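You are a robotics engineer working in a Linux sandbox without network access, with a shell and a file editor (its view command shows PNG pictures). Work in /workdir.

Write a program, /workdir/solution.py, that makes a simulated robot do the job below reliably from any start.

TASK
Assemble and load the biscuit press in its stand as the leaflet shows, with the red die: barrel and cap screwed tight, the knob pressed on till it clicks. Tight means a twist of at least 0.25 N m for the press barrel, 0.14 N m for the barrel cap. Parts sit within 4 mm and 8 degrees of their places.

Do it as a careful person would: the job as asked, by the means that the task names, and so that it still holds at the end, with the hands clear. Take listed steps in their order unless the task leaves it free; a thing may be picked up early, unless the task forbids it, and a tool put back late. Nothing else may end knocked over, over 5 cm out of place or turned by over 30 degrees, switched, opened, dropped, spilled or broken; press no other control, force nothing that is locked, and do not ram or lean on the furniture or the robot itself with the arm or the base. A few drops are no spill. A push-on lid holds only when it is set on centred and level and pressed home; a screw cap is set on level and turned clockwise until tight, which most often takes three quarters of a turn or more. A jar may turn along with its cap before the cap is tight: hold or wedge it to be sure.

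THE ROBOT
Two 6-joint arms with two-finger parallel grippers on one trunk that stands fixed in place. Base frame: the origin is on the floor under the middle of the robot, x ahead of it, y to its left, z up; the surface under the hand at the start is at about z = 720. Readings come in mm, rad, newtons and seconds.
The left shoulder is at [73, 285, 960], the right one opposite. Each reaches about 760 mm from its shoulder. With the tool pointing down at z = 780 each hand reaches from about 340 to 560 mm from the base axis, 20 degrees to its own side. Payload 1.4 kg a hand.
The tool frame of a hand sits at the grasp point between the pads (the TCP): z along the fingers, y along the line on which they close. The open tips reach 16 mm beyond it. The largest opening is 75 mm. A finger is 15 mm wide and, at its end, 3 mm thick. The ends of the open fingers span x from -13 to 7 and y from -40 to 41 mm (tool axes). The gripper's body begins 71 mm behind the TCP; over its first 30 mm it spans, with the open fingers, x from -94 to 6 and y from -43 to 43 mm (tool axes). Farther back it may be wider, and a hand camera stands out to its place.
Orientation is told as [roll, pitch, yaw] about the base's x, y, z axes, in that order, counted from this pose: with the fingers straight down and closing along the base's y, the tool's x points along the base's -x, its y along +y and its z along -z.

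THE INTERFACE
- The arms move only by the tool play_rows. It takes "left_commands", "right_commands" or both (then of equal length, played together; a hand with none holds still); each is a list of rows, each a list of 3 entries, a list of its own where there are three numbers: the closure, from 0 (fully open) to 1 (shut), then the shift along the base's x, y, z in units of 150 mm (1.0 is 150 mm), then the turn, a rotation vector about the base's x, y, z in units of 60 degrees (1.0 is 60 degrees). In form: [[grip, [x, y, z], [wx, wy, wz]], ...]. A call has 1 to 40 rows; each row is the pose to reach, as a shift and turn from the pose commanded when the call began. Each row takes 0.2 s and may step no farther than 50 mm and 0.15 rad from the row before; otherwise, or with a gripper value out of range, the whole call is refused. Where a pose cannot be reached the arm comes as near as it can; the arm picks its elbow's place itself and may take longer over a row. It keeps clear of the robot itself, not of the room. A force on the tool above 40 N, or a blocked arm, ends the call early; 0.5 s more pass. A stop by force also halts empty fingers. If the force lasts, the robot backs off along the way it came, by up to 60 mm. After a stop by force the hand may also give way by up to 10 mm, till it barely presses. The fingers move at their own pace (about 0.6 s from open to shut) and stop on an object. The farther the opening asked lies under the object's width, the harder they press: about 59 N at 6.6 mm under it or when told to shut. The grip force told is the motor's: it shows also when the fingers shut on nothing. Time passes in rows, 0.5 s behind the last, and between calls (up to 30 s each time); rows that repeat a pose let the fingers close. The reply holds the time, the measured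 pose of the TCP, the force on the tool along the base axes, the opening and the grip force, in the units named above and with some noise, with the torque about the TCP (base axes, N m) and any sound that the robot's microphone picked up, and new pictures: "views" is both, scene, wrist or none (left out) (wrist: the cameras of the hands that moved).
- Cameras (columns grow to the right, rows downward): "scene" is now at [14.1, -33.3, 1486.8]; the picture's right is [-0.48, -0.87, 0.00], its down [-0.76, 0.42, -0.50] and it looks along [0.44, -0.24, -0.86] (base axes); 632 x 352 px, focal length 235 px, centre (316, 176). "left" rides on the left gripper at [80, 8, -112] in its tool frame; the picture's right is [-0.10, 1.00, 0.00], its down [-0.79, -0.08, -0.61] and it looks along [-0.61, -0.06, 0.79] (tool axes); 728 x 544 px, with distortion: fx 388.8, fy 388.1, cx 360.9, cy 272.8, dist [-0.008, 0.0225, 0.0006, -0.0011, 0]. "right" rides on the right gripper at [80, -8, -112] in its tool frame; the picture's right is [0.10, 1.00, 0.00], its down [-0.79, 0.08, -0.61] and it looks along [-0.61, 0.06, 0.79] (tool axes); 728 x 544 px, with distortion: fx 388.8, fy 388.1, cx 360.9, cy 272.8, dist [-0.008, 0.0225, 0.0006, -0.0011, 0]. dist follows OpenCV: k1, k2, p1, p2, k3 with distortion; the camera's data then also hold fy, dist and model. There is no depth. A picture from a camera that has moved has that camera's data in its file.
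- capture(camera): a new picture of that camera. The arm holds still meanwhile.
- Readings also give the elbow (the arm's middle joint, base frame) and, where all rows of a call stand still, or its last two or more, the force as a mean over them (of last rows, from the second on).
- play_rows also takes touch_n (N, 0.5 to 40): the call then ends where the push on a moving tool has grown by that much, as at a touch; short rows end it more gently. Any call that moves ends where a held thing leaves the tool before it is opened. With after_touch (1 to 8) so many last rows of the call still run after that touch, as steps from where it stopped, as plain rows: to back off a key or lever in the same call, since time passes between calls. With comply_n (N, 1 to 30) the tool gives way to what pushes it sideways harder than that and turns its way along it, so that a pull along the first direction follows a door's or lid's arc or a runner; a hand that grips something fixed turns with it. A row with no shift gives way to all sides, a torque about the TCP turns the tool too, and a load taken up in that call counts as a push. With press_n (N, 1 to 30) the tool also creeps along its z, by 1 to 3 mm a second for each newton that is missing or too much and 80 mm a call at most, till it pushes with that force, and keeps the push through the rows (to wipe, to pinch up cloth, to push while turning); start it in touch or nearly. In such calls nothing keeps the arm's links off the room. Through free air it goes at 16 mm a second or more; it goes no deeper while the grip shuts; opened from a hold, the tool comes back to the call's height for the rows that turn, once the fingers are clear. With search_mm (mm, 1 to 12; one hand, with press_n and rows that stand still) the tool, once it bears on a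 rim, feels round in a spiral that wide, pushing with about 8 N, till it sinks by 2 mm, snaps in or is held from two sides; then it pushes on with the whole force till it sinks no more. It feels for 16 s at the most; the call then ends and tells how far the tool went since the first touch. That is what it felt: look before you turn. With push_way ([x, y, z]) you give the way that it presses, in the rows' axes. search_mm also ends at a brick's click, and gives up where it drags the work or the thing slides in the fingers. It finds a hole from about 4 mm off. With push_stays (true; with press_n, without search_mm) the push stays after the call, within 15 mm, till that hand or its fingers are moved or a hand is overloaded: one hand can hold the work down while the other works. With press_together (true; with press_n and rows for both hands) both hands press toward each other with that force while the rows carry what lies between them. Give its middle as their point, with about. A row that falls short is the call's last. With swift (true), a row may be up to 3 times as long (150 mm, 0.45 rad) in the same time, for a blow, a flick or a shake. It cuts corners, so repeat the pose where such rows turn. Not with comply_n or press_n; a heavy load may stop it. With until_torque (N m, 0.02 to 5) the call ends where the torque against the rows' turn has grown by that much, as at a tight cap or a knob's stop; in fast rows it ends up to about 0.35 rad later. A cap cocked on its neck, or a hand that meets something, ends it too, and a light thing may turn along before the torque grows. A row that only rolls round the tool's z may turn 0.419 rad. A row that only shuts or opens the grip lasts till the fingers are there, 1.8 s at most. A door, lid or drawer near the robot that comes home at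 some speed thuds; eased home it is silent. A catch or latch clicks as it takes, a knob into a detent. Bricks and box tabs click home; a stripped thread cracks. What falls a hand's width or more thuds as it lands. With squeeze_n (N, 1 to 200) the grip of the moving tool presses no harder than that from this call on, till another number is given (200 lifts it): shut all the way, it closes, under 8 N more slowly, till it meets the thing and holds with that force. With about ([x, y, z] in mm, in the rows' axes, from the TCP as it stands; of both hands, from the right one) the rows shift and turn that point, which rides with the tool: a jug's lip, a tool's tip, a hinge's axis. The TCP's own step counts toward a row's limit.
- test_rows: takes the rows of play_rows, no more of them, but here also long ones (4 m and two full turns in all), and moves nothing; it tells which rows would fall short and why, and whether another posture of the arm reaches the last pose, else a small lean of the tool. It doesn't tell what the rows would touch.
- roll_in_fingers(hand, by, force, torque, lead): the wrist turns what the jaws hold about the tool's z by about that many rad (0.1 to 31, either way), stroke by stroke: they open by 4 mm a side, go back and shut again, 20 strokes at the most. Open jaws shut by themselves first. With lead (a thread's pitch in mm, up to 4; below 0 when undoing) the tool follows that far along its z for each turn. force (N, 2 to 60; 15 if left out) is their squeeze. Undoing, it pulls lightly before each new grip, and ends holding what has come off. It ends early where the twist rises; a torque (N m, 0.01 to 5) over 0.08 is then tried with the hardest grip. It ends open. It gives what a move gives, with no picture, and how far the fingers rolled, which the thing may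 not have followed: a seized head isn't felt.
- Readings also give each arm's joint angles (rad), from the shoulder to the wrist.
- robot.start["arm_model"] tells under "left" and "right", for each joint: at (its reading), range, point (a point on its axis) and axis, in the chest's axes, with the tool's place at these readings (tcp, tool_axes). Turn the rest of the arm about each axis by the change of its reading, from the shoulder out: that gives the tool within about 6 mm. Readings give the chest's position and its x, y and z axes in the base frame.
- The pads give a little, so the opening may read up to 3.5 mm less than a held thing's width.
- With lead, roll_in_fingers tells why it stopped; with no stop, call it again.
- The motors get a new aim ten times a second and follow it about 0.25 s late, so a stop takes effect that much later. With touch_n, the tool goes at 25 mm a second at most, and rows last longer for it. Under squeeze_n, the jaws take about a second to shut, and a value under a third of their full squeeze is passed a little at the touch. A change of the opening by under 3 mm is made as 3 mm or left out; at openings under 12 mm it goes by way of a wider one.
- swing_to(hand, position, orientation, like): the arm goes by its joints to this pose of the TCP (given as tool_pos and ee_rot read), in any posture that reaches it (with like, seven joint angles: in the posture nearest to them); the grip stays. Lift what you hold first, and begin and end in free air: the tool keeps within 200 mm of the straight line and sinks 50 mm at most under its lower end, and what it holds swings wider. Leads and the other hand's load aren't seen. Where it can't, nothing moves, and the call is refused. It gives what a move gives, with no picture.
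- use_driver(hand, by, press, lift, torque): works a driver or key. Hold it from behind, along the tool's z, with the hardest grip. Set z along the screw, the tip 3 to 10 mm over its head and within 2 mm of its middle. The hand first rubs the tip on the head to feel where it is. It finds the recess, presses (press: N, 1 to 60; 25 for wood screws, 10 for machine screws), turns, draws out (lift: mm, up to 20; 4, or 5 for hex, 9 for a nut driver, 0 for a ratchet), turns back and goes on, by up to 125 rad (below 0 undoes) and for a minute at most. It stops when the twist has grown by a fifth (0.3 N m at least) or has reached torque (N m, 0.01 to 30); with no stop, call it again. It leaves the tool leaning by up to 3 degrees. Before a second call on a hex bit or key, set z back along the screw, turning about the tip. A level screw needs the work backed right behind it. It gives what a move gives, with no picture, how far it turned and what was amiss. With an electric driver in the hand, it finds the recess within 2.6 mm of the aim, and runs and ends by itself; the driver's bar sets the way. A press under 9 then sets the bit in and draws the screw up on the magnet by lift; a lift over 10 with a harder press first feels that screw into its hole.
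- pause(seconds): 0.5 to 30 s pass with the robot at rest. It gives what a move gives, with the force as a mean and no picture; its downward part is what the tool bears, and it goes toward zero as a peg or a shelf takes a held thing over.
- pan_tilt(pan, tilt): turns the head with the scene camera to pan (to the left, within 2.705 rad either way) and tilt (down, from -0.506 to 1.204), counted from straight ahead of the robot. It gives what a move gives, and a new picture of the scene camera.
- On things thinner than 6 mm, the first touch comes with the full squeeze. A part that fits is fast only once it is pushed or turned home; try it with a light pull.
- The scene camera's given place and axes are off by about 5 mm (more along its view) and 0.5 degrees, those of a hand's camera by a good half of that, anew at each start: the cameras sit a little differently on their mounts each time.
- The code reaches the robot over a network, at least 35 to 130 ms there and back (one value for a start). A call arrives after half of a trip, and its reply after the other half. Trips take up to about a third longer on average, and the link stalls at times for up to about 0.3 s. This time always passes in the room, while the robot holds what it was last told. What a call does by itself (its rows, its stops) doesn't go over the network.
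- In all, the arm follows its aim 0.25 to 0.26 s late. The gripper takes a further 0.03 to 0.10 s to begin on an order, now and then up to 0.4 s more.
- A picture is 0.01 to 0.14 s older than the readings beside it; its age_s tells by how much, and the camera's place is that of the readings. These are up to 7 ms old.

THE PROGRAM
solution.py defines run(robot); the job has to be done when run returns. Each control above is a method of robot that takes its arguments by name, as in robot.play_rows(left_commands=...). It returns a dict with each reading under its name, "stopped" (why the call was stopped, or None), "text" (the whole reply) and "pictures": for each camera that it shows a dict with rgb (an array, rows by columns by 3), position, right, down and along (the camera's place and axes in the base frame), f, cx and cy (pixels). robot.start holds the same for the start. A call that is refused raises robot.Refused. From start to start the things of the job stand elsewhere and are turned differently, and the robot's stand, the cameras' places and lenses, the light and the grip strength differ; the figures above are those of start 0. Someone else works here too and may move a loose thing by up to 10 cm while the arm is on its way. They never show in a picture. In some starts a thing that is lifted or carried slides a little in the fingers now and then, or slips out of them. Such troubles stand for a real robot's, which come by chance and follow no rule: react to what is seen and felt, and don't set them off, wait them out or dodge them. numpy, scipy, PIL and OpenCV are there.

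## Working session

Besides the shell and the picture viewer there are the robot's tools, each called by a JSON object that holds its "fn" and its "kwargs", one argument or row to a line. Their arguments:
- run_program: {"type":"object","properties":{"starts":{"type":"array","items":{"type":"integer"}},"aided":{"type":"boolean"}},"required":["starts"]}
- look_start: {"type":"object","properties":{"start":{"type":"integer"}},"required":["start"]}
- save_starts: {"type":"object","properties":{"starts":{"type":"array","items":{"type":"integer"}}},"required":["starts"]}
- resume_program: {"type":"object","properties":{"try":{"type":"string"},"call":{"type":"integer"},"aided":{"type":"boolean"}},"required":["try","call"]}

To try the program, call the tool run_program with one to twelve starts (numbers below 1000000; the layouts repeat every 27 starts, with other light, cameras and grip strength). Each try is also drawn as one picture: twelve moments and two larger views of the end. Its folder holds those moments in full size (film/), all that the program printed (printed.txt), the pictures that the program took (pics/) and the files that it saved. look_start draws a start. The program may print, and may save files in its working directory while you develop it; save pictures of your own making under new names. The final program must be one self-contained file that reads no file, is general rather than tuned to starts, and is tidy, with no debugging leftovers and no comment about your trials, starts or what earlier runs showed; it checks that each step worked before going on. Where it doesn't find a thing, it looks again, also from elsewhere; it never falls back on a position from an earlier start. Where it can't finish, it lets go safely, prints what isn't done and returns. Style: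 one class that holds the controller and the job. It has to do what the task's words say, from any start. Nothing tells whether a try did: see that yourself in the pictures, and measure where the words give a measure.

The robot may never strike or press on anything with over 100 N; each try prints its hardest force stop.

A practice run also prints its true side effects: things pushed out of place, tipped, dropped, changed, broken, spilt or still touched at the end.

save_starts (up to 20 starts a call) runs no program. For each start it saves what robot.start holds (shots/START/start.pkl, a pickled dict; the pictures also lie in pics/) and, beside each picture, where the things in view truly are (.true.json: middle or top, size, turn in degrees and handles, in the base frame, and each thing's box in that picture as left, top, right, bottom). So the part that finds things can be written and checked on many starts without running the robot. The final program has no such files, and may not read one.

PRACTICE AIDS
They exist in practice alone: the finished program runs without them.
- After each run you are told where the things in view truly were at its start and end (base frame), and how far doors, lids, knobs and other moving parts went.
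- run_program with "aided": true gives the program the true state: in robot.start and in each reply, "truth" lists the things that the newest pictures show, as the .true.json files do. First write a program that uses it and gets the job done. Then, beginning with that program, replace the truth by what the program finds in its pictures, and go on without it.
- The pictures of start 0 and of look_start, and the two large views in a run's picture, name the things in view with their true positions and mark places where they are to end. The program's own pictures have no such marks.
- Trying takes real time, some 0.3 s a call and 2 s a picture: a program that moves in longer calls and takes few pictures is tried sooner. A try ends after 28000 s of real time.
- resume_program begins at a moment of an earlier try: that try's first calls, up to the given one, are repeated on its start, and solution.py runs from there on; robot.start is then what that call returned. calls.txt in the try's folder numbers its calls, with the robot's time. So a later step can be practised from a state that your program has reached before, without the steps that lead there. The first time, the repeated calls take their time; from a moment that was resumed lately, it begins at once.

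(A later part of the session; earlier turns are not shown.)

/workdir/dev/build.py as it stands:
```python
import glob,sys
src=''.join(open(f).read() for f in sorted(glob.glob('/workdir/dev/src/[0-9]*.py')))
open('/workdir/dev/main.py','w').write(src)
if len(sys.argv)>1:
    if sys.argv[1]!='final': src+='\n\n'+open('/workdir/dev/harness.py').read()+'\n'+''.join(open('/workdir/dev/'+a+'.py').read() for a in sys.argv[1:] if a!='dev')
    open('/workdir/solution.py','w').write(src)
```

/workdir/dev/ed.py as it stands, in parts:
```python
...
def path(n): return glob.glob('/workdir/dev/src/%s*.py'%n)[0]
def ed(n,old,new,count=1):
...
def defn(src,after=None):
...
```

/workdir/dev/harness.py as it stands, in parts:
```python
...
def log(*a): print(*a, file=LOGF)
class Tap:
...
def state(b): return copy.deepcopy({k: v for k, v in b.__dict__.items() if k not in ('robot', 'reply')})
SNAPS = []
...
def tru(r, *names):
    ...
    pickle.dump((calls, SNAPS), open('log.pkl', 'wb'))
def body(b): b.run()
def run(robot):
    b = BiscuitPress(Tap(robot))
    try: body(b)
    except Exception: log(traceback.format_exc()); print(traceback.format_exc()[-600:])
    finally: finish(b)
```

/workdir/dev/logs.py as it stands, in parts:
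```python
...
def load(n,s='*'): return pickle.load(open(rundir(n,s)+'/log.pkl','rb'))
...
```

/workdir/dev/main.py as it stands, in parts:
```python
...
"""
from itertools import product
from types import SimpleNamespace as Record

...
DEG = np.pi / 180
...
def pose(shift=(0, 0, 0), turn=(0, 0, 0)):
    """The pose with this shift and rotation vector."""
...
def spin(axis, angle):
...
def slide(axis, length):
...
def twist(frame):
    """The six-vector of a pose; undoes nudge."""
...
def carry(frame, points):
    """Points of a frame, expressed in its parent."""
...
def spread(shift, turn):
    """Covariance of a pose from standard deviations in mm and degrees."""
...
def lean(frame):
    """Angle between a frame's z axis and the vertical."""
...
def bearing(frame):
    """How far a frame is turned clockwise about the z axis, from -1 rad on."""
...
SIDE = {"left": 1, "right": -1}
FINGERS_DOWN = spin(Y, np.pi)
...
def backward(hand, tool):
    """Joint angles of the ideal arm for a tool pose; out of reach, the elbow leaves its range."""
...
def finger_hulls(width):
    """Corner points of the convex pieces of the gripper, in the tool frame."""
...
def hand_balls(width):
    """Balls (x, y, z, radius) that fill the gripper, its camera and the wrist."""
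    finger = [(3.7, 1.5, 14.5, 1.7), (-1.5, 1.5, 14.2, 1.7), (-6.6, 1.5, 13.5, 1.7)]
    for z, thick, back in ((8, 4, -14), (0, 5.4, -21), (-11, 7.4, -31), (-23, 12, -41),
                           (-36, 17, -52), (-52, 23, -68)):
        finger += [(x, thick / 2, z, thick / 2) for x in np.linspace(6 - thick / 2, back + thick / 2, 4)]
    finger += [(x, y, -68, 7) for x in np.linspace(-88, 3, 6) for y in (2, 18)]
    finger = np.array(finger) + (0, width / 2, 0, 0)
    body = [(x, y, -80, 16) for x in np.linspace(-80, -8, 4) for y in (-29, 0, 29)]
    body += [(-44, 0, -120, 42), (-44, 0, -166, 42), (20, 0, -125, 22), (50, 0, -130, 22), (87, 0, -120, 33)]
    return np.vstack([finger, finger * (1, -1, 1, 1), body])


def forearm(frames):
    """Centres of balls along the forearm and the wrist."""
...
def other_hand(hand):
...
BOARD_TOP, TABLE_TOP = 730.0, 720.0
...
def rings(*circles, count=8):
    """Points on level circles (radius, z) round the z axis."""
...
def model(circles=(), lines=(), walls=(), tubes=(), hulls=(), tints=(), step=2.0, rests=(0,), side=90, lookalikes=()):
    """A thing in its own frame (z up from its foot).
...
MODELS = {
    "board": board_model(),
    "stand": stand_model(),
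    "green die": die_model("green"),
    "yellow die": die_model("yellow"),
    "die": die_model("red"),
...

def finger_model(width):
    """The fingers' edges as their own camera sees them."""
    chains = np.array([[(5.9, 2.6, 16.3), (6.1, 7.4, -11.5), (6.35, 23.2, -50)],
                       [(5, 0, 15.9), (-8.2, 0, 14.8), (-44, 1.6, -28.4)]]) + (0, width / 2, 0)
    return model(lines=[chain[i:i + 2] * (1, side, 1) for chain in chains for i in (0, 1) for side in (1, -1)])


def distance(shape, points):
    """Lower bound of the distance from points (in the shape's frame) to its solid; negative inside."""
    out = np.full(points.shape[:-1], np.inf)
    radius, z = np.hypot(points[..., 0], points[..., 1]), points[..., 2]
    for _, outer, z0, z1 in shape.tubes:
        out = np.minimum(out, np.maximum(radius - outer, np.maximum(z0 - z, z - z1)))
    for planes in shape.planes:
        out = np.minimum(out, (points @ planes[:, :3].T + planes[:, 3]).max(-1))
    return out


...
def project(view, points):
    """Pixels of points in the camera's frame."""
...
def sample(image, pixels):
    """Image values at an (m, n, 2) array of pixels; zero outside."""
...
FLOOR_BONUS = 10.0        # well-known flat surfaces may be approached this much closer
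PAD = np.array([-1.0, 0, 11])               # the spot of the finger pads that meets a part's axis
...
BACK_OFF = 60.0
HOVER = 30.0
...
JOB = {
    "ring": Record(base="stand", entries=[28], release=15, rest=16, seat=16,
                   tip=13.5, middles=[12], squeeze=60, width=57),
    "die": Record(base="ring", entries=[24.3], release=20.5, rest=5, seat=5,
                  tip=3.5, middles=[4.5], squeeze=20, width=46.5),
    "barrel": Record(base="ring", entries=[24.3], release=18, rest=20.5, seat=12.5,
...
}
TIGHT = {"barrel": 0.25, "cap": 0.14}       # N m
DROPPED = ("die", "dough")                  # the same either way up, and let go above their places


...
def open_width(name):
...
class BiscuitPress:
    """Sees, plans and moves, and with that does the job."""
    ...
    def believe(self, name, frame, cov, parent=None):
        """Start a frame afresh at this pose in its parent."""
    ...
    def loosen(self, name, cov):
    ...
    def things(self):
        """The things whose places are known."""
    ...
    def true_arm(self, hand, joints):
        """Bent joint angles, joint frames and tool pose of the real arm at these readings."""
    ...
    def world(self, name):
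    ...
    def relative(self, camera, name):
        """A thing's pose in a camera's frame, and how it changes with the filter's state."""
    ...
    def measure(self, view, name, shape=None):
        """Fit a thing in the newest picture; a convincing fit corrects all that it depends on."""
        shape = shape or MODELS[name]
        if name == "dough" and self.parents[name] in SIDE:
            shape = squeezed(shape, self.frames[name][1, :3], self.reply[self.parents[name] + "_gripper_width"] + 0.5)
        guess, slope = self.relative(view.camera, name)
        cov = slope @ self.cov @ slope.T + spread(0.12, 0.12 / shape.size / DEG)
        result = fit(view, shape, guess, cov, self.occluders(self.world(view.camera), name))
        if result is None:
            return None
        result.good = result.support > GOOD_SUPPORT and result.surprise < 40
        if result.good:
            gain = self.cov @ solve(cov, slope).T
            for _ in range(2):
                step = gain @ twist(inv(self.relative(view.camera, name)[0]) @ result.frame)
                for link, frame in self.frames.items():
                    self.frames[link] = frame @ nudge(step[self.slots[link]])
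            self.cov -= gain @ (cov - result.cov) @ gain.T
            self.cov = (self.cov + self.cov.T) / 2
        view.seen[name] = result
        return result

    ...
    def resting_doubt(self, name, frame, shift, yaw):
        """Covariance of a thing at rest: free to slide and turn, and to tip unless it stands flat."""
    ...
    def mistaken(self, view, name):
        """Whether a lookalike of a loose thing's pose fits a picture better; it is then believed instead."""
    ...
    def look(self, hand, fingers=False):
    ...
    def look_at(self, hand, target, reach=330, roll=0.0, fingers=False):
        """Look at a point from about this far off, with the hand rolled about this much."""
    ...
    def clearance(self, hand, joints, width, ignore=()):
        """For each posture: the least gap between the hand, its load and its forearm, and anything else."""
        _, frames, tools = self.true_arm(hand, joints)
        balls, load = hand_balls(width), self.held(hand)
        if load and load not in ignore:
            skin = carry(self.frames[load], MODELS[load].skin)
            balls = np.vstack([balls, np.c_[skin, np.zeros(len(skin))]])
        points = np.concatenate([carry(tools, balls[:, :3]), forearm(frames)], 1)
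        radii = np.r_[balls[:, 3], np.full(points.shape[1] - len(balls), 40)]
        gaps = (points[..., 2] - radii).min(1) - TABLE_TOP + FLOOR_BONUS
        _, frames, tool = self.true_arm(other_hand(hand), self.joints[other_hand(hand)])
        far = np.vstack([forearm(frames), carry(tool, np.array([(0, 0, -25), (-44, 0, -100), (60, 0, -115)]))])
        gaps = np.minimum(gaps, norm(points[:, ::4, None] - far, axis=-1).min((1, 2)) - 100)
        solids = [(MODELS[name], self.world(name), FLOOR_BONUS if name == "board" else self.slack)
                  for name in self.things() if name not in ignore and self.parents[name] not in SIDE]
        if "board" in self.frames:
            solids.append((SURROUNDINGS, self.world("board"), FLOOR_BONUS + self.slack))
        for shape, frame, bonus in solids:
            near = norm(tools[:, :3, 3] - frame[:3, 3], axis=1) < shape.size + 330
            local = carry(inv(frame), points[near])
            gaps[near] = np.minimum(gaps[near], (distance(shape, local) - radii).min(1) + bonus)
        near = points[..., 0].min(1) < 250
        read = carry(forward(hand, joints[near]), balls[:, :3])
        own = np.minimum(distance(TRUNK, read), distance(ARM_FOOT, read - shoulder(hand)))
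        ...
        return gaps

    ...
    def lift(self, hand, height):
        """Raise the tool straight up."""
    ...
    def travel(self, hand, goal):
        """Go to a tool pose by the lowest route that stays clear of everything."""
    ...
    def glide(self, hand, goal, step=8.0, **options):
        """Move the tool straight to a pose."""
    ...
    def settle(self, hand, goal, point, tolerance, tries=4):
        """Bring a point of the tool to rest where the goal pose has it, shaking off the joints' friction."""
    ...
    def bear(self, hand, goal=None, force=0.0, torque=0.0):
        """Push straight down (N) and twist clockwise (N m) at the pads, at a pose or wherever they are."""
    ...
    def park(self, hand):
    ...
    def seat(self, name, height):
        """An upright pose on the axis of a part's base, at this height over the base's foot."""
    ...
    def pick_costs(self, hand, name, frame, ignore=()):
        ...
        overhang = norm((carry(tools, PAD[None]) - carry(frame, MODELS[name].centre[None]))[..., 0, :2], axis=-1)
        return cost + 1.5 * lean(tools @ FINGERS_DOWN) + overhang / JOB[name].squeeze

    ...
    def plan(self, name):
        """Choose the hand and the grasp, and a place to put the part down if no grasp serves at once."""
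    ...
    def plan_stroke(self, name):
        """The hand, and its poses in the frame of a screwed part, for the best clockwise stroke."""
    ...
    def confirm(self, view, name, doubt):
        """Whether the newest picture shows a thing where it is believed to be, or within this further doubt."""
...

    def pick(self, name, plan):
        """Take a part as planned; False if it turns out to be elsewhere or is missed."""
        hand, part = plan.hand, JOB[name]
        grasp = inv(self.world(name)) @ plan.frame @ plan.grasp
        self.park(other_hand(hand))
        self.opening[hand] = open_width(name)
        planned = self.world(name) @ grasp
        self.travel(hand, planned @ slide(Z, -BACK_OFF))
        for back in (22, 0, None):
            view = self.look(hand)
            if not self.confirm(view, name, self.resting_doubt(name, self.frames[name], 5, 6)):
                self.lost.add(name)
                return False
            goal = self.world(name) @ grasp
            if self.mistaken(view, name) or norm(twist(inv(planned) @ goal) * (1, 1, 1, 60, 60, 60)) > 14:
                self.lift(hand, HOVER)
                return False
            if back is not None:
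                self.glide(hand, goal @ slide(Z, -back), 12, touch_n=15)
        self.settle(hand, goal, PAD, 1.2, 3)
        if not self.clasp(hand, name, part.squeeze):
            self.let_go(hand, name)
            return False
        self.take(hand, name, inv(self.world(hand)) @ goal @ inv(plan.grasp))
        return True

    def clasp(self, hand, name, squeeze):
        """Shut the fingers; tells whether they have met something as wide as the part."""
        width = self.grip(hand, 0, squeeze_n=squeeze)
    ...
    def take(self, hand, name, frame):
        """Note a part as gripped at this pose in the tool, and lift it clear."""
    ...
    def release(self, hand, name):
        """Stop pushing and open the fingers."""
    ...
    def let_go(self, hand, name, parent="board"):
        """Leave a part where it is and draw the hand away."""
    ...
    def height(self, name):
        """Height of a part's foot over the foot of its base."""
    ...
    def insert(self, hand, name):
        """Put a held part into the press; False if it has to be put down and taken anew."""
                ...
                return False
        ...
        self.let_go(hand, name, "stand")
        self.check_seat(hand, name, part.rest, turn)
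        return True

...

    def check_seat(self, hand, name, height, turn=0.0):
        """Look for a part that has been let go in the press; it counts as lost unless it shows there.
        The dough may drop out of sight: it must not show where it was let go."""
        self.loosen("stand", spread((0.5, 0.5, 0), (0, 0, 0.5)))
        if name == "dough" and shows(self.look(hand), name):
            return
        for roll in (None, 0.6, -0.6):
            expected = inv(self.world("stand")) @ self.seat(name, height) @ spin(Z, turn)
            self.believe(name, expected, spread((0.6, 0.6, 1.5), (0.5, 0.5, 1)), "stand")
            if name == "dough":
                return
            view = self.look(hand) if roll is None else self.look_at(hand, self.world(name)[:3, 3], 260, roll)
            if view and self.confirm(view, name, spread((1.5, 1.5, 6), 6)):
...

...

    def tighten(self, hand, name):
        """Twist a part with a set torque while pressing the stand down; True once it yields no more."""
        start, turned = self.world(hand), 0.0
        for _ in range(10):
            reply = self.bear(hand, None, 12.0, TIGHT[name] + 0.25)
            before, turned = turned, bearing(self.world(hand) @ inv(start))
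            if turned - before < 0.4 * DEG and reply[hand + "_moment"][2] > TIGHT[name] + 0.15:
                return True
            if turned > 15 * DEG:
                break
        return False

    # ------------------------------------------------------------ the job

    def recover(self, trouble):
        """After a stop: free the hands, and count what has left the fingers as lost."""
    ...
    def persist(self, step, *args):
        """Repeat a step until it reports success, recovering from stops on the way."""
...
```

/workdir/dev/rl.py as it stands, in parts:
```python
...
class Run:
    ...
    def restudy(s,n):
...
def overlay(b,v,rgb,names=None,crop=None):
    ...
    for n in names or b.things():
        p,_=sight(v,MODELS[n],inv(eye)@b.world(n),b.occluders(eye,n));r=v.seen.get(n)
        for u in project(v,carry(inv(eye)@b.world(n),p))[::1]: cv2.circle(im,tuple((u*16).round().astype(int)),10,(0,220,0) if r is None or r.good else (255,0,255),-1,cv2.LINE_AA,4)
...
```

```bash
cd /workdir/dev; head -5 ../runs/018_start3/out.txt | cut -c1-400; python - <<'E'
from rl import *
r=Run(18,3)
print(r.calls[-1][2]['text'])
P = np.array([450., -40, 900]);top = pose(P + (0, 0, 130)) @ spin(Z, 0.6) @ spin(Y, -15 * DEG) @ FINGERS_DOWN
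print(backward('right',top)/DEG)
E
```

```text
left [444.0, -32.0, 901.9] [441.93 -32.48 900.54]
   #4 STOP right hand out of reach, approached as far as the arm can | follow < body < run < _run_code < _run_module_as_main
Traceback (most recent call last):
  File "solution.py", line 1714, in run
    try: body(b)
t: 12.2
left_tool_pos: [444.1, -31.7, 901.8]
left_ee_rot: [0.004, -1.426, -0.747]
left_wrist_force: [1.2, -0.6, -0.1]
left_moment: [0.0, 0.01, -0.02]
left_gripper_width: 9.4
left_finger_force: 0.0
left_joint angles: [0.698, 0.482, 0.0, 2.34, -1.107, 1.525, -0.007]
left_elbow: [168.9, 207.9, 1193.9]
right_tool_pos: [415.1, -260.7, 1039.5]
right_ee_rot: [0.0, -0.138, 0.12]
right_wrist_force: [-6.2, -0.8, -3.3]
right_moment: [0.06, -0.06, 0.0]
right_gripper_width: 35.0
right_finger_force: 0.1
right_joint angles: [0.11, 0.429, 0.0, 1.045, 1.531, 1.569, -0.009]
right_elbow: [188.8, -285.8, 1199.9]
right hand out of reach, approached as far as the arm can: row 8 (row 8: joint 4 at its end (1 is at the shoulder); short by 20.0 mm and 0.035 rad)
right joints allow a turn about the tool's z of: [2.094, -2.094]
chest position: [-0.1, 0.0, 960.0]
chest axes: [[1.0, 0.0, 0.0], [0.0, 1.0, 0.0], [0.0, 0.0, 1.0]]
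head pan, tilt: [-0.211, 0.911]
[33.7 53.8 13.8 97.4  0.2  0.7]
```

```bash
cd /workdir/dev; sed -i 's/np.array(\[450., -40, 900\])/np.array([420., -60, 872])/; s/spin(Y, -15 \* DEG)/spin(Y, -25 * DEG)/; s/(0, 0, 130)/(0, 0, 120)/' x_two.py; python - <<'E'
from rl import *
P = np.array([420., -60, 872])
for yaw in (0.6,-0.6,1.8):
  top = pose(P + (0, 0, 120)) @ spin(Z, 0.6) @ spin(Y, -25 * DEG) @spin(Z,yaw-0.6)@ FINGERS_DOWN
  print(backward('right',top)/DEG)
for az in (-0.75,-1.4): print(backward('left',pose(P) @ spin(Z, az) @ spin(Y, -82 * DEG) @ FINGERS_DOWN @ pose(-PAD))/DEG)
E
python build.py x_two
```

```text
[33.6 22.2 76.1 56.7  0.3  0.7]
[ 27.4  16.8  86.1  52.3   2.9 -62.4]
[39.8 16.5 86.4 52.1 -2.3 63.8]
[-46.   33.3 136.7 -72.1   3.    0.4]
[-30.2  37.2 125.2 -60.  -49.3  -9.4]
```

{"fn": "run_program", "kwargs": {
  "starts": [3],
  "aided": true
}}

```text
start 3: the program ran to its end; ended at 57 s after 19 calls; force stops 0; side effects: none; picture: runs/019_start3/film.png
truly, at the start (base frame, mm): press stand middle [419.0, -108.0, 744.0], turned -92.0 degrees; winged nose ring middle [374.0, 34.0, 742.0], turned -125.0 degrees; flower die middle [345.0, 208.0, 734.0], turned 113.0 degrees; dough log middle [429.0, -336.0, 765.0], turned -103.0 degrees; plunger middle [348.0, -222.0, 763.0], turned -124.0 degrees; press barrel middle [532.0, -6.0, 757.0], turned 60.0 degrees; barrel cap middle [525.0, -241.0, 739.0], turned 9.0 degrees; plunger knob middle [551.0, -126.0, 744.0], turned -156.0 degrees; clover die middle [452.0, 156.0, 734.0], turned -92.0 degrees; ring die middle [531.0, 129.0, 734.0], turned -92.0 degrees; white prep board middle [439.0, -109.0, 725.0], turned -92.0 degrees; pasta roller crank middle [753.0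, -345.0, 928.0], turned to -0.0 degrees (shut 0.0, open 360.0); cooking apple middle [371.0, -624.0, 666.0], turned -8.0 degrees; biscuit press leaflet middle [766.0, -27.0, 1005.0], turned -88.0 degrees
truly, at the end (base frame, mm): press stand middle [419.0, -108.0, 744.0], turned -92.0 degrees; winged nose ring middle [374.0, 34.0, 742.0], turned -125.0 degrees; flower die middle [345.0, 208.0, 734.0], turned 113.0 degrees; dough log middle [429.0, -336.0, 765.0], turned -103.0 degrees; plunger middle [348.0, -222.0, 763.0], turned -124.0 degrees; press barrel middle [532.0, -6.0, 757.0], turned 60.0 degrees; barrel cap middle [525.0, -241.0, 739.0], turned 9.0 degrees; plunger knob middle [551.0, -126.0, 744.0], turned -156.0 degrees; sugared doughnut middle [428.0, -669.0, 888.0]; clover die middle [452.0, 156.0, 734.0], turned -92.0 degrees; sugared doughnut middle [520.0, -671.0, 888.0]; white prep board middle [439.0, -109.0, 725.0], turned -92.0 degrees; doughnut tray middle [475.0, -730.0, 878.0], turned -90.0 degrees; cooking apple middle [371.0, -624.0, 666.0], turned -8.0 degrees; ring die middle [531.0, 129.0, 734.0], turned -92.0 degrees
truly, parts that move: pasta roller crank turns from 0 (shut) to 360 (open) degrees: -0 at the start, -0 to -0 on the way, -0 at the end
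```

```bash
cd /workdir/dev; cut -c1-1200 ../runs/019_start3/out.txt | head -30
```

```text
left [414.6, -52.6, 874.4] [411.93 -52.48 872.54]
-0.75 0.6 {'stopped': None, 'text': 'right hand would fall short: row 21, 22, 23, 24 (row 21: the arm would meet the other arm; short by 5.0 mm and 0.0 rad; no clear posture reaches the last pose from here; it does with the tool turned by [0.035, 0.244, 0.07] rad about the base axes)', 'right hand would fall short': 'row 21, 22, 23, 24 (row 21: the arm would meet the other arm; short by 5.0 mm and 0.0 rad; no clear posture reaches the last pose from here; it does with the tool turned by [0.035, 0.244, 0.07] rad about the base axes)'}
-0.75 -0.6 {'stopped': None, 'text': 'every row is in reach', 'every row is in reach': ''}
-0.75 1.8 {'stopped': None, 'text': 'right hand would fall short: row 15, 16, 17, 18, 19, 20, 21, 22, 23, 24 (row 15: the arm would meet the other arm; short by 13.0 mm and 0.0 rad; no clear posture reaches the last pose from here; it does with the tool turned by [0.244, 0.419, 0.209] rad about the base axes)', 'right hand would fall short': 'row 15, 16, 17, 18, 19, 20, 21, 22, 23, 24 (row 15: the arm would meet the other arm; short by 13.0 mm and 0.0 rad; no clear posture reaches the last pose from here; it does with the tool turned by [0.244, 0.419, 0.209] rad about the base axes)'}
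left [416.0, -49.7, 874.2] [418.12 -49.13 872.54]
-1.4 0.6 {'stopped': None, 'text': 'right hand would fall short: row 24 (row 24: the arm would meet the other arm; short by 7.0 mm and 0.0 rad; no clear posture reaches the last pose from here; it does with the tool turned by [0.035, 0.244, 0.07] rad about the base axes)', 'right hand would fall short': 'row 24 (row 24: the arm would meet the other arm; short by 7.0 mm and 0.0 rad; no clear posture reaches the last pose from here; it does with the tool turned by [0.035, 0.244, 0.07] rad about the base axes)'}
-1.4 -0.6 {'stopped': None, 'text': 'every row is in reach', 'every row is in reach': ''}
-1.4 1.8 {'stopped': None, 'text': 'right hand would fall short: row 18, 19, 20, 21, 22, 23, 24 (row 18: the arm would meet the other arm; short by 10.0 mm and 0.0 rad; no clear posture reaches the last pose from here; it does with the tool turned by [0.244, 0.052, 0.105] rad about the base axes)', 'right hand would fall short': 'row 18, 19, 20, 21, 22, 23, 24 (row 18: the arm would meet the other arm; short by 10.0 mm and 0.0 rad; no clear posture reaches the last pose from here; it does with the tool turned by [0.244, 0.052, 0.105] rad about the base axes)'}
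```

```bash
cd /workdir/dev; cat > /tmp/e.py <<'E'
import sys;sys.path.insert(0,'/workdir/dev')
from ed import *
ed(1,'from itertools import product\n','from functools import cache\nfrom itertools import product\n')
ed(1,'(20, 0, -125, 22), (50, 0, -130, 22), (87, 0, -120, 33)]','(20, 0, -120, 16), (50, 0, -122, 16), (87, 0, -121, 27)]')
defn('''
@cache
def hand_model(width):
    """The solid of a gripper with its wrist and its camera, in the tool frame."""
    wrist, camera = product((-86, -2), (-42, 42), (-208, -101)), product((-2, 107), (-22, 22), (-141, -101))
    return model(hulls=finger_hulls(width) + [list(wrist), list(camera)])
''',after='finger_model')
defn('''
    def other_gripper(self, hand):
        """The shape and the pose of the other hand."""
        other = other_hand(hand)
        return hand_model(round(self.reply[other + "_gripper_width"])), self.world(other)
''',after='world')
ed(4,'self.occluders(self.world(view.camera), name))','self.occluders(view.camera, name))')
defn('''
    def occluders(self, camera, name):
        """The other things and the other hand, with their poses in the frame of a hand's camera."""
        solids = [(MODELS[other], self.world(other)) for other in self.things() if other not in (name, "board")]
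        back = inv(self.world(camera))
        return [(shape, back @ frame) for shape, frame in solids + [self.other_gripper(camera[0])] if name not in SIDE]
''')
ed(6,'''        gaps = (points[..., 2] - radii).min(1) - TABLE_TOP + FLOOR_BONUS
        _, frames, tool = self.true_arm(other_hand(hand), self.joints[other_hand(hand)])
        far = np.vstack([forearm(frames), carry(tool, np.array([(0, 0, -25), (-44, 0, -100), (60, 0, -115)]))])
        gaps = np.minimum(gaps, norm(points[:, ::4, None] - far, axis=-1).min((1, 2)) - 100)
''','''        gaps = eased((points[..., 2] - radii).min(1) - TABLE_TOP, FLOOR_BONUS)
        far = forearm(self.true_arm(other_hand(hand), self.joints[other_hand(hand)])[1])
        gaps = np.minimum(gaps, norm(points[:, ::4, None] - far, axis=-1).min((1, 2)) - 100)
''')
ed(6,'''        if "board" in self.frames:
            solids''','''        solids.append((*self.other_gripper(hand), 0))
        if "board" in self.frames:
            solids''')
ed(6,'np.minimum(gaps[near], (distance(shape, local) - radii).min(1) + bonus)','np.minimum(gaps[near], eased((distance(shape, local) - radii).min(1), bonus))')
defn('''
def eased(gap, bonus):
    """A gap that counts as wider by up to the bonus, as long as it is a gap."""
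    return gap + np.clip(1.5 * gap, 0, bonus)
''',after='distance')
ed(7,'''        return cost + 1.5 * lean(tools @ FINGERS_DOWN) + overhang / JOB[name].squeeze''','''        return cost + 1.5 * lean(tools @ FINGERS_DOWN) + 3 * abs(tools[..., 2, 1]) + overhang / JOB[name].squeeze''')
defn('''
    def pick(self, name, plan):
        """Take a part as planned; False if it turns out to be elsewhere or is missed."""
        hand, part = plan.hand, JOB[name]
        grasp = inv(self.world(name)) @ plan.frame @ plan.grasp
        self.park(other_hand(hand))
        self.opening[hand] = open_width(name)
        planned = self.world(name) @ grasp
        self.travel(hand, planned @ slide(Z, -BACK_OFF))
        for back in (22, 0):
            view = self.look(hand)
            if not self.confirm(view, name, self.resting_doubt(name, self.frames[name], 5, 6)):
                self.lost.add(name)
                return False
            goal = self.world(name) @ grasp
            if self.mistaken(view, name) or norm(twist(inv(planned) @ goal) * (1, 1, 1, 60, 60, 60)) > 14:
                self.lift(hand, HOVER)
                return False
            self.glide(hand, goal @ slide(Z, -back), 12, touch_n=15)
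        self.look(hand)
        goal = self.world(name) @ grasp
        self.settle(hand, goal, PAD, 1.2, 3)
        if not self.clasp(hand, name, part.squeeze):
            self.let_go(hand, name)
            return False
        self.take(hand, name, inv(self.world(hand)) @ goal @ inv(plan.grasp))
        return True
''')
defn('''
    def check_seat(self, hand, name, height, turn=0.0):
        """Look for a part that has been let go in the press; it counts as lost unless it shows there."""
        self.loosen("stand", spread((0.5, 0.5, 0), (0, 0, 0.5)))
        for roll in (None, 0.6, -0.6):
            expected = inv(self.world("stand")) @ self.seat(name, height) @ spin(Z, turn)
            self.believe(name, expected, spread((0.6, 0.6, 1.5), (0.5, 0.5, 1)), "stand")
            view = self.look(hand) if roll is None else self.look_at(hand, self.world(name)[:3, 3], 260, roll)
            if view and (self.loaded(view) if name == "dough" else self.confirm(view, name, spread((1.5, 1.5, 6), 6))):
                return
        self.lost.add(name)
''')
defn('''
    def loaded(self, view):
        """Whether the mouth of the barrel shows the colour of the dough."""
        mouth = carry(self.relative(view.camera, "barrel")[0], rings((6, 100), (13, 100)))
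        return sample(view.tints["yellow"] * view.free, project(view, mouth)[None]).mean() > 0.4
''',after='check_seat')
defn('''
    def tighten(self, hand, name):
        """Twist a part ever harder while pressing the stand down; True once it stands a surely tight twist."""
        start, wanted = self.world(hand), TIGHT[name] + TWIST_MARGIN
        torque, turned, twists = wanted, 0.0, [0.0]
        for _ in range(14):
            twists.append(self.bear(hand, None, 12.0, torque)[hand + "_moment"][2])
            before, turned = turned, bearing(self.world(hand) @ inv(start))
            if turned - before < 0.6 * DEG and np.mean(twists[-2:]) > wanted:
                return True
            if turned > 15 * DEG:
                break
            torque = min(torque + np.clip(wanted + 0.08 - twists[-1], 0, 0.15), 2.5 * wanted)
        return False
''')
ed(4,'''TIGHT = {"barrel": 0.25, "cap": 0.14}       # N m
''','''TIGHT = {"barrel": 0.25, "cap": 0.14}       # N m
TWIST_MARGIN = 0.22                         # N m, for the joints' friction in the readings
''')
E
python /tmp/e.py
cat > build.py <<'E'
import glob,sys,os,pickle,base64,zlib
src=''.join(open(f).read() for f in sorted(glob.glob('/workdir/dev/src/[0-9]*.py')))
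open('/workdir/dev/main.py','w').write(src)
args=[a for a in sys.argv[1:] if ':' not in a];res=[a for a in sys.argv[1:] if ':' in a]
if args:
    if args[0]!='final': src+='\n\n'+open('/workdir/dev/harness.py').read()+'\n'+''.join(open('/workdir/dev/'+a+'.py').read() for a in args if a!='dev')
    if res:  # RUN:START:CALL -> state at an 'advance' snapshot
        run,start,call=map(int,res[0].split(':'));d=glob.glob('/workdir/runs/%03d_start%d*'%(run,start))[0]
        calls,snaps=pickle.load(open(d+'/log.pkl','rb'));k,n,a,st=[x for x in snaps if x[0] in('advance','mark') and x[1]==call][-1]
        src+='\nRESUME=%r\n'%base64.b64encode(zlib.compress(pickle.dumps((calls[0][2],n,a,st))));print('resume',d,n,a)
    open('/workdir/solution.py','w').write(src)
E
python - <<'E'
s=open('/workdir/dev/harness.py').read()
s=s.replace('''    b = BiscuitPress(Tap(robot))
''','''    tap = Tap(robot)
    if 'RESUME' in globals():
        import base64, zlib
        tap.start, tap.n, a, st = pickle.loads(zlib.decompress(base64.b64decode(RESUME)))
        b = BiscuitPress(tap); b.__dict__.update(st); b.reply = robot.start; b.first = a[0]
        tap.calls = [('start', {}, tap.start)] + [('skip', {}, {})] * (tap.n - 1) + [('resume', {}, {**robot.start, 'pictures': {}})]
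    else: b = BiscuitPress(tap)
''')
s=s.replace("def body(b): b.run()",'''def job(b, until=None):
    names = list(JOB)
    if not hasattr(b, 'first'): b.persist(b.survey)
    for name in names[names.index(getattr(b, 'first', 'ring')):names.index(until) if until else None]: b.persist(b.advance, name)
def body(b):
    if hasattr(b, 'first'): job(b); b.persist(b.withdraw)
    else: b.run()''')
open('/workdir/dev/harness.py','w').write(s)
s=open('/workdir/dev/rl.py').read()
s=s.replace("b.occluders(eye,n))","b.occluders(v.camera,n))")
open('/workdir/dev/rl.py','w').write(s)
E
cat > x_pull.py <<'E'
def body(b):
    job(b, 'knob'); SNAPS.append(('mark', b.robot.n, ('knob',), state(b))); log('MARK', b.robot.n)
    name = 'plunger'; JOB[name].tip = 46; hand, stroke = b.plan_stroke(name); hold = stroke[len(stroke) // 2]
    BiscuitPress.watch = ('stand', 'barrel', 'plunger')
    b.park(other_hand(hand)); b.opening[hand] = 34; b.travel(hand, b.seat(name, b.height(name) + 40) @ hold); b.look(hand)
    axis = b.seat(name, b.height(name)); b.glide(hand, axis @ hold, 6); b.settle(hand, axis @ hold, PAD, 0.8, 3); b.clasp(hand, name, 40)
    z0 = b.world(hand)[2, 3]
    for f in np.arange(1, 10, 0.7):
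        b.bear(hand, slide(Z, 2) @ b.world(hand), -f)
        if b.world(hand)[2, 3] > z0 + 12: break
    b.release(hand, name); b.lift(hand, 50); b.look(hand); log('after', tru(b.reply, *b.watch))
    b.park(hand)
E
python build.py; export OMP_NUM_THREADS=1 OPENBLAS_NUM_THREADS=1; cat > /tmp/v.py <<'E'
import sys;sys.path.insert(0,'/workdir/dev')
from rl import *
for s,ns in ((3,(185,198,211,213,216)),(26,(380,393,406,408,410)),(6,(1609,1643,1656,1669))):
    r=Run(17,s)
    for n in ns:
        try: b,v=r.restudy(n)
        except Exception as e: print(e);continue
        mouth = carry(b.relative(v.camera, "barrel")[0], rings((6, 100), (13, 100)))
        print(s,n,sample(v.tints["yellow"] * v.free, project(v, mouth)[None]).mean(),sample(v.free,project(v, mouth)[None]).mean())
E
python /tmp/v.py; (python t_plan.py 'range(0,27,2)' > /tmp/p1.txt & python t_plan.py 'range(1,27,2)' > /tmp/p2.txt; wait); sort -n /tmp/p1.txt /tmp/p2.txt
```

```text
3 185 0.0 1.0
3 198 0.75584304 1.0
3 211 0.99539244 1.0
3 213 0.9995038 1.0
3 216 0.98982483 1.0
26 380 0.0 1.0
26 393 0.75565827 1.0
26 406 1.0 1.0
26 408 1.0 1.0
26 410 1.0 1.0
6 1609 0.0023193 1.0
6 1643 0.375 1.0
6 1656 1.0 1.0
6 1669 1.0 1.0
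0 8s ri: r8/2.1 | di: r15/1.9 | ba: r112/8.1>L l45/3.2 [r8:195] | do: r15/1.6 | pl: r8/1.2 | ca: r60/4.1 [r8:195] | kn: r15/1.2
1 9s ri: l8/2.1 | di: l8/1.6 | ba: l60/7.4>U l8/1.4 [l8:195] | do: l15/1.6 | pl: r8/0.9 | ca: r-45/4.3 [r8:195] | kn: r8/0.9
2 2s ri: l23/3.1 | di: l15/2.3 | ba: l75/3.5 [l30:150] | do: l30/2.4 | pl: r60/3.7 | ca: l53/4.1 [l30:130] | kn: l53/4.5
3 2s ri: r8/2.1 | di: l23/2.3 | ba: r-60/3.9 [r8:195] | do: r8/1.4 | pl: r8/0.9 | ca: r8/1.7 [r8:195] | kn: r15/1.2
4 2s ri: l8/2.1 | di: l45/3.1 | ba: l68/3.3 [l8:195] | do: r15/1.6 | pl: r-22/2.0 | ca: r8/1.7 [r8:195] | kn: r15/1.2
5 2s ri: r38/3.5 | di: l15/1.9 | ba: r53/3.8 [l15:195] | do: r23/2.0 | pl: r23/1.6 | ca: l23/2.5 [r23:165] | kn: r23/1.6
6 2s ri: r38/3.6 | di: r38/3.0 | ba: r53/3.3 [r45:95] | do: r45/3.2 | pl: r45/2.9 | ca: r45/3.7 [r53:95] | kn: r45/2.9
7 2s ri: l30/3.2 | di: l30/2.7 | ba: l53/3.9 [l45:110] | do: r53/3.7 | pl: r53/3.3 | ca: r53/4.1 [l45:100] | kn: l45/2.9
8 2s ri: l8/2.1 | di: r15/1.8 | ba: l-60/4.1 [l8:195] | do: l23/2.0 | pl: r8/1.2 | ca: r8/1.7 [l8:195] | kn: r15/1.2
9 8s ri: l8/2.1 | di: l8/1.6 | ba: l90/7.0>L l60/3.3 [l8:195] | do: r8/1.3 | pl: r8/0.9 | ca: r0/1.7 [r8:195] | kn: r0/0.9
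10 6s ri: l8/2.1 | di: l8/1.6 | ba: r-37/3.6 [l8:195] | do: r60/12.2>U r8/1.5 | pl: r8/0.9 | ca: l30/2.9 [r8:195] | kn: r8/0.9
11 2s ri: l15/2.4 | di: r8/1.6 | ba: l75/3.5 [r8:195] | do: r23/2.2 | pl: r15/1.2 | ca: r15/2.1 [r8:195] | kn: r15/1.2
12 2s ri: r0/2.3 | di: r8/1.6 | ba: r-60/4.0 [r8:195] | do: r8/1.3 | pl: r8/0.9 | ca: r30/2.4 [r8:195] | kn: r8/0.9
13 8s ri: l8/2.1 | di: l8/1.6 | ba: r-60/5.5 [l8:195] | do: r8/1.3 | pl: r8/0.9 | ca: l23/2.5 [r7:195] | kn: r8/0.9
14 2s ri: l38/3.6 | di: l8/1.6 | ba: l75/3.8 [l8:195] | do: l45/3.2 | pl: r45/2.9 | ca: r45/3.7 [l8:195] | kn: l23/1.6
15 4s ri: l8/2.1 | di: l-15/2.4 | ba: l60/3.3 [l7:195] | do: l15/1.6 | pl: r-45/7.6>U l15/1.2 | ca: l38/3.3 [l8:195] | kn: l30/2.0
16 2s ri: r23/2.8 | di: r23/2.3 | ba: r68/4.9 [r30:140] | do: r30/2.4 | pl: r30/2.1 | ca: r38/2.9 [r30:120] | kn: r30/2.0
17 6s ri: l8/2.3 | di: l8/1.9 | ba: l-60/3.9 [l15:195] | do: l-45/17.2>U l23/2.0 | pl: r45/2.9 | ca: l23/2.5 [l23:165] | kn: r45/2.9
18 7s ri: l30/3.2 | di: l30/2.7 | ba: l90/6.9>L l53/3.3 [r8:195] | do: r23/2.0 | pl: r15/1.9 | ca: r23/2.5 [r15:195] | kn: r23/1.6
19 2s ri: l8/2.1 | di: l8/1.6 | ba: l-45/4.0 [l8:195] | do: l23/2.4 | pl: r75/4.1 | ca: r38/3.3 [l8:195] | kn: r45/2.9
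20 7s ri: r23/2.8 | di: r38/3.3 | ba: l75/5.8 [r30:145] | do: r30/2.4 | pl: r30/2.1 | ca: r30/2.9 [r30:125] | kn: r30/2.0
21 2s ri: l23/2.8 | di: l23/2.3 | ba: r75/3.5 [l38:135] | do: l38/2.8 | pl: r45/2.9 | ca: l30/2.9 [l38:125] | kn: r45/2.9
22 8s ri: l15/2.4 | di: l15/1.9 | ba: r75/6.1 [l15:195] | do: l23/2.2 | pl: r38/2.5 | ca: l45/3.4 [l23:155] | kn: NONE
23 2s ri: r-30/4.1 | di: l30/2.7 | ba: r-37/3.9 [r8:195] | do: r15/1.6 | pl: r-7/1.9 | ca: r15/2.1 [r8:195] | kn: r15/1.2
24 2s ri: l23/2.8 | di: r8/1.6 | ba: l38/3.2 [r8:195] | do: r23/2.0 | pl: r15/1.4 | ca: r15/2.1 [r15:195] | kn: r23/1.6
25 2s ri: r15/2.4 | di: r45/3.6 | ba: r75/5.0 [r23:160] | do: r30/2.4 | pl: r23/2.0 | ca: r30/2.9 [r30:140] | kn: r30/2.0
26 2s ri: r15/2.5 | di: r30/2.7 | ba: l68/3.3 [r23:145] | do: r30/2.4 | pl: r30/2.1 | ca: r23/2.8 [r30:135] | kn: r30/2.0Traceback (most recent call last):
  File "/tmp/e.py", line 5, in <module>
    defn('''
    ~~~~^^^^
    @cache
    ^^^^^^
    ...<3 lines>...
        return model(hulls=finger_hulls(width) + [list(wrist), list(camera)])
        ^^^^^^^^^^^^^^^^^^^^^^^^^^^^^^^^^^^^^^^^^^^^^^^^^^^^^^^^^^^^^^^^^^^^^
    ''',after='finger_model')
    ^^^^^^^^^^^^^^^^^^^^^^^^^
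  File "/workdir/dev/ed.py", line 11, in defn
    src=src.strip('\n');ind,name=re.match(r'( *)def (\w+)',src).groups()
                                 ^^^^^^^^^^^^^^^^^^^^^^^^^^^^^^^^^^^^^
AttributeError: 'NoneType' object has no attribute 'groups'
```

```bash
cd /workdir/dev; python - <<'E'
s=open('/tmp/e.py').read().split('\n')
s=[l for i,l in enumerate(s) if i not in (2,3)]
s='\n'.join(s).replace('@cache\ndef hand_model','def hand_model')+"\ned(2,'def hand_model','@cache\\ndef hand_model')\n"
open('/tmp/e.py','w').write(s)
E
python /tmp/e.py; python build.py;  export OMP_NUM_THREADS=1 OPENBLAS_NUM_THREADS=1; cat > pl.sh <<'E'
#!/bin/bash
export OMP_NUM_THREADS=1 OPENBLAS_NUM_THREADS=1; cd /workdir/dev; cp /tmp/p.txt /tmp/p_old.txt 2>/dev/null
(python t_plan.py 'range(0,27,2)' > /tmp/p1.txt & python t_plan.py 'range(1,27,2)' > /tmp/p2.txt; wait); sort -n /tmp/p1.txt /tmp/p2.txt > /tmp/p.txt
E
chmod +x pl.sh; ./pl.sh; cat /tmp/p.txt | sed -E 's/ri: [^|]*\| di: [^|]*\| //'
```

```text
0 9s ba: r112/8.1>L l45/3.2 [r8:195] | do: r15/1.6 | pl: r8/1.2 | ca: r60/4.1 [r8:195] | kn: r15/1.2
1 10s ba: l60/7.4>U l8/1.4 [l8:195] | do: l15/1.6 | pl: r8/0.9 | ca: r-45/4.3 [r8:195] | kn: r8/0.9
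2 2s ba: l75/4.3 [l30:150] | do: l30/2.4 | pl: r60/3.7 | ca: l53/4.1 [l30:130] | kn: l53/4.5
3 3s ba: r-60/3.9 [r8:195] | do: r8/1.4 | pl: r8/0.9 | ca: r8/1.7 [r8:195] | kn: r15/1.2
4 3s ba: l68/3.3 [l8:195] | do: r15/1.6 | pl: r-22/2.0 | ca: r8/1.7 [r8:195] | kn: r15/1.2
5 3s ba: l-60/4.0 [l15:195] | do: r23/2.0 | pl: r23/1.6 | ca: l23/2.5 [r23:165] | kn: r23/1.6
6 2s ba: r53/3.3 [r45:95] | do: r45/3.2 | pl: r45/2.9 | ca: r45/3.7 [r53:95] | kn: r45/2.9
7 2s ba: l53/4.4 [l45:110] | do: r53/3.7 | pl: r53/3.3 | ca: r53/4.1 [l45:100] | kn: l45/2.9
8 3s ba: l-60/4.1 [l8:195] | do: l23/2.0 | pl: r8/1.2 | ca: r8/1.7 [l8:195] | kn: r15/1.2
9 10s ba: l90/7.0>L l60/3.3 [l8:195] | do: r8/1.3 | pl: r8/0.9 | ca: r0/1.7 [r8:195] | kn: r0/0.9
10 11s ba: r-37/3.6 [l8:195] | do: r-90/18.8>L l-45/7.0>U l15/1.6 | pl: r8/0.9 | ca: l30/2.9 [r8:195] | kn: r8/0.9
11 3s ba: l75/3.5 [r8:195] | do: r30/2.4 | pl: r15/1.2 | ca: r15/2.1 [r8:195] | kn: r15/1.2
12 3s ba: r-60/4.8 [r8:195] | do: r8/1.3 | pl: r8/0.9 | ca: r30/2.4 [r8:195] | kn: r8/0.9
13 9s ba: l112/7.8>L l60/3.3 [l8:195] | do: r8/1.3 | pl: r8/0.9 | ca: l23/2.5 [r7:195] | kn: r8/0.9
14 8s ba: l75/5.7 [l8:195] | do: l45/3.2 | pl: r45/2.9 | ca: r45/3.7 [l8:195] | kn: l23/1.6
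15 3s ba: l60/3.3 [l7:195] | do: l15/1.6 | pl: NONE | ca: l38/3.3 [l8:195] | kn: l30/2.0
16 10s ba: l-45/7.3>U r23/1.9 [r30:140] | do: r30/2.4 | pl: r30/2.1 | ca: r38/2.9 [r30:120] | kn: r30/2.0
17 3s ba: l-60/3.9 [l15:195] | do: NONE | pl: r45/2.9 | ca: l23/2.5 [l23:165] | kn: r45/2.9
18 8s ba: l90/6.9>L l53/3.3 [r8:195] | do: r23/2.0 | pl: r30/2.1 | ca: r23/2.5 [r15:195] | kn: r23/1.6
19 2s ba: l-45/4.2 [l8:195] | do: l23/2.4 | pl: r75/4.1 | ca: r38/3.3 [l8:195] | kn: r45/2.9
20 10s ba: l75/7.7 [r30:145] | do: r30/2.4 | pl: r30/2.1 | ca: r30/2.9 [r30:125] | kn: r30/2.0
21 2s ba: r75/4.3 [l38:135] | do: l38/2.8 | pl: r45/2.9 | ca: l30/2.9 [l38:125] | kn: r45/2.9
22 9s ba: r75/8.0 [l15:195] | do: l23/2.2 | pl: r38/2.5 | ca: l45/4.1 [l23:155] | kn: NONE
23 2s ba: r-37/3.9 [r8:195] | do: r15/1.6 | pl: r-7/1.9 | ca: r15/2.1 [r8:195] | kn: r15/1.2
24 2s ba: l38/3.2 [r8:195] | do: r23/2.0 | pl: r15/1.4 | ca: r15/2.1 [r15:195] | kn: r23/1.6
25 9s ba: l-45/7.3>U r23/1.9 [r23:145] | do: r30/2.4 | pl: r23/2.0 | ca: r30/2.9 [r30:140] | kn: r30/2.0
26 2s ba: l68/3.3 [r23:145] | do: r30/2.4 | pl: r30/2.1 | ca: r23/2.8 [r30:135] | kn: r30/2.0
```

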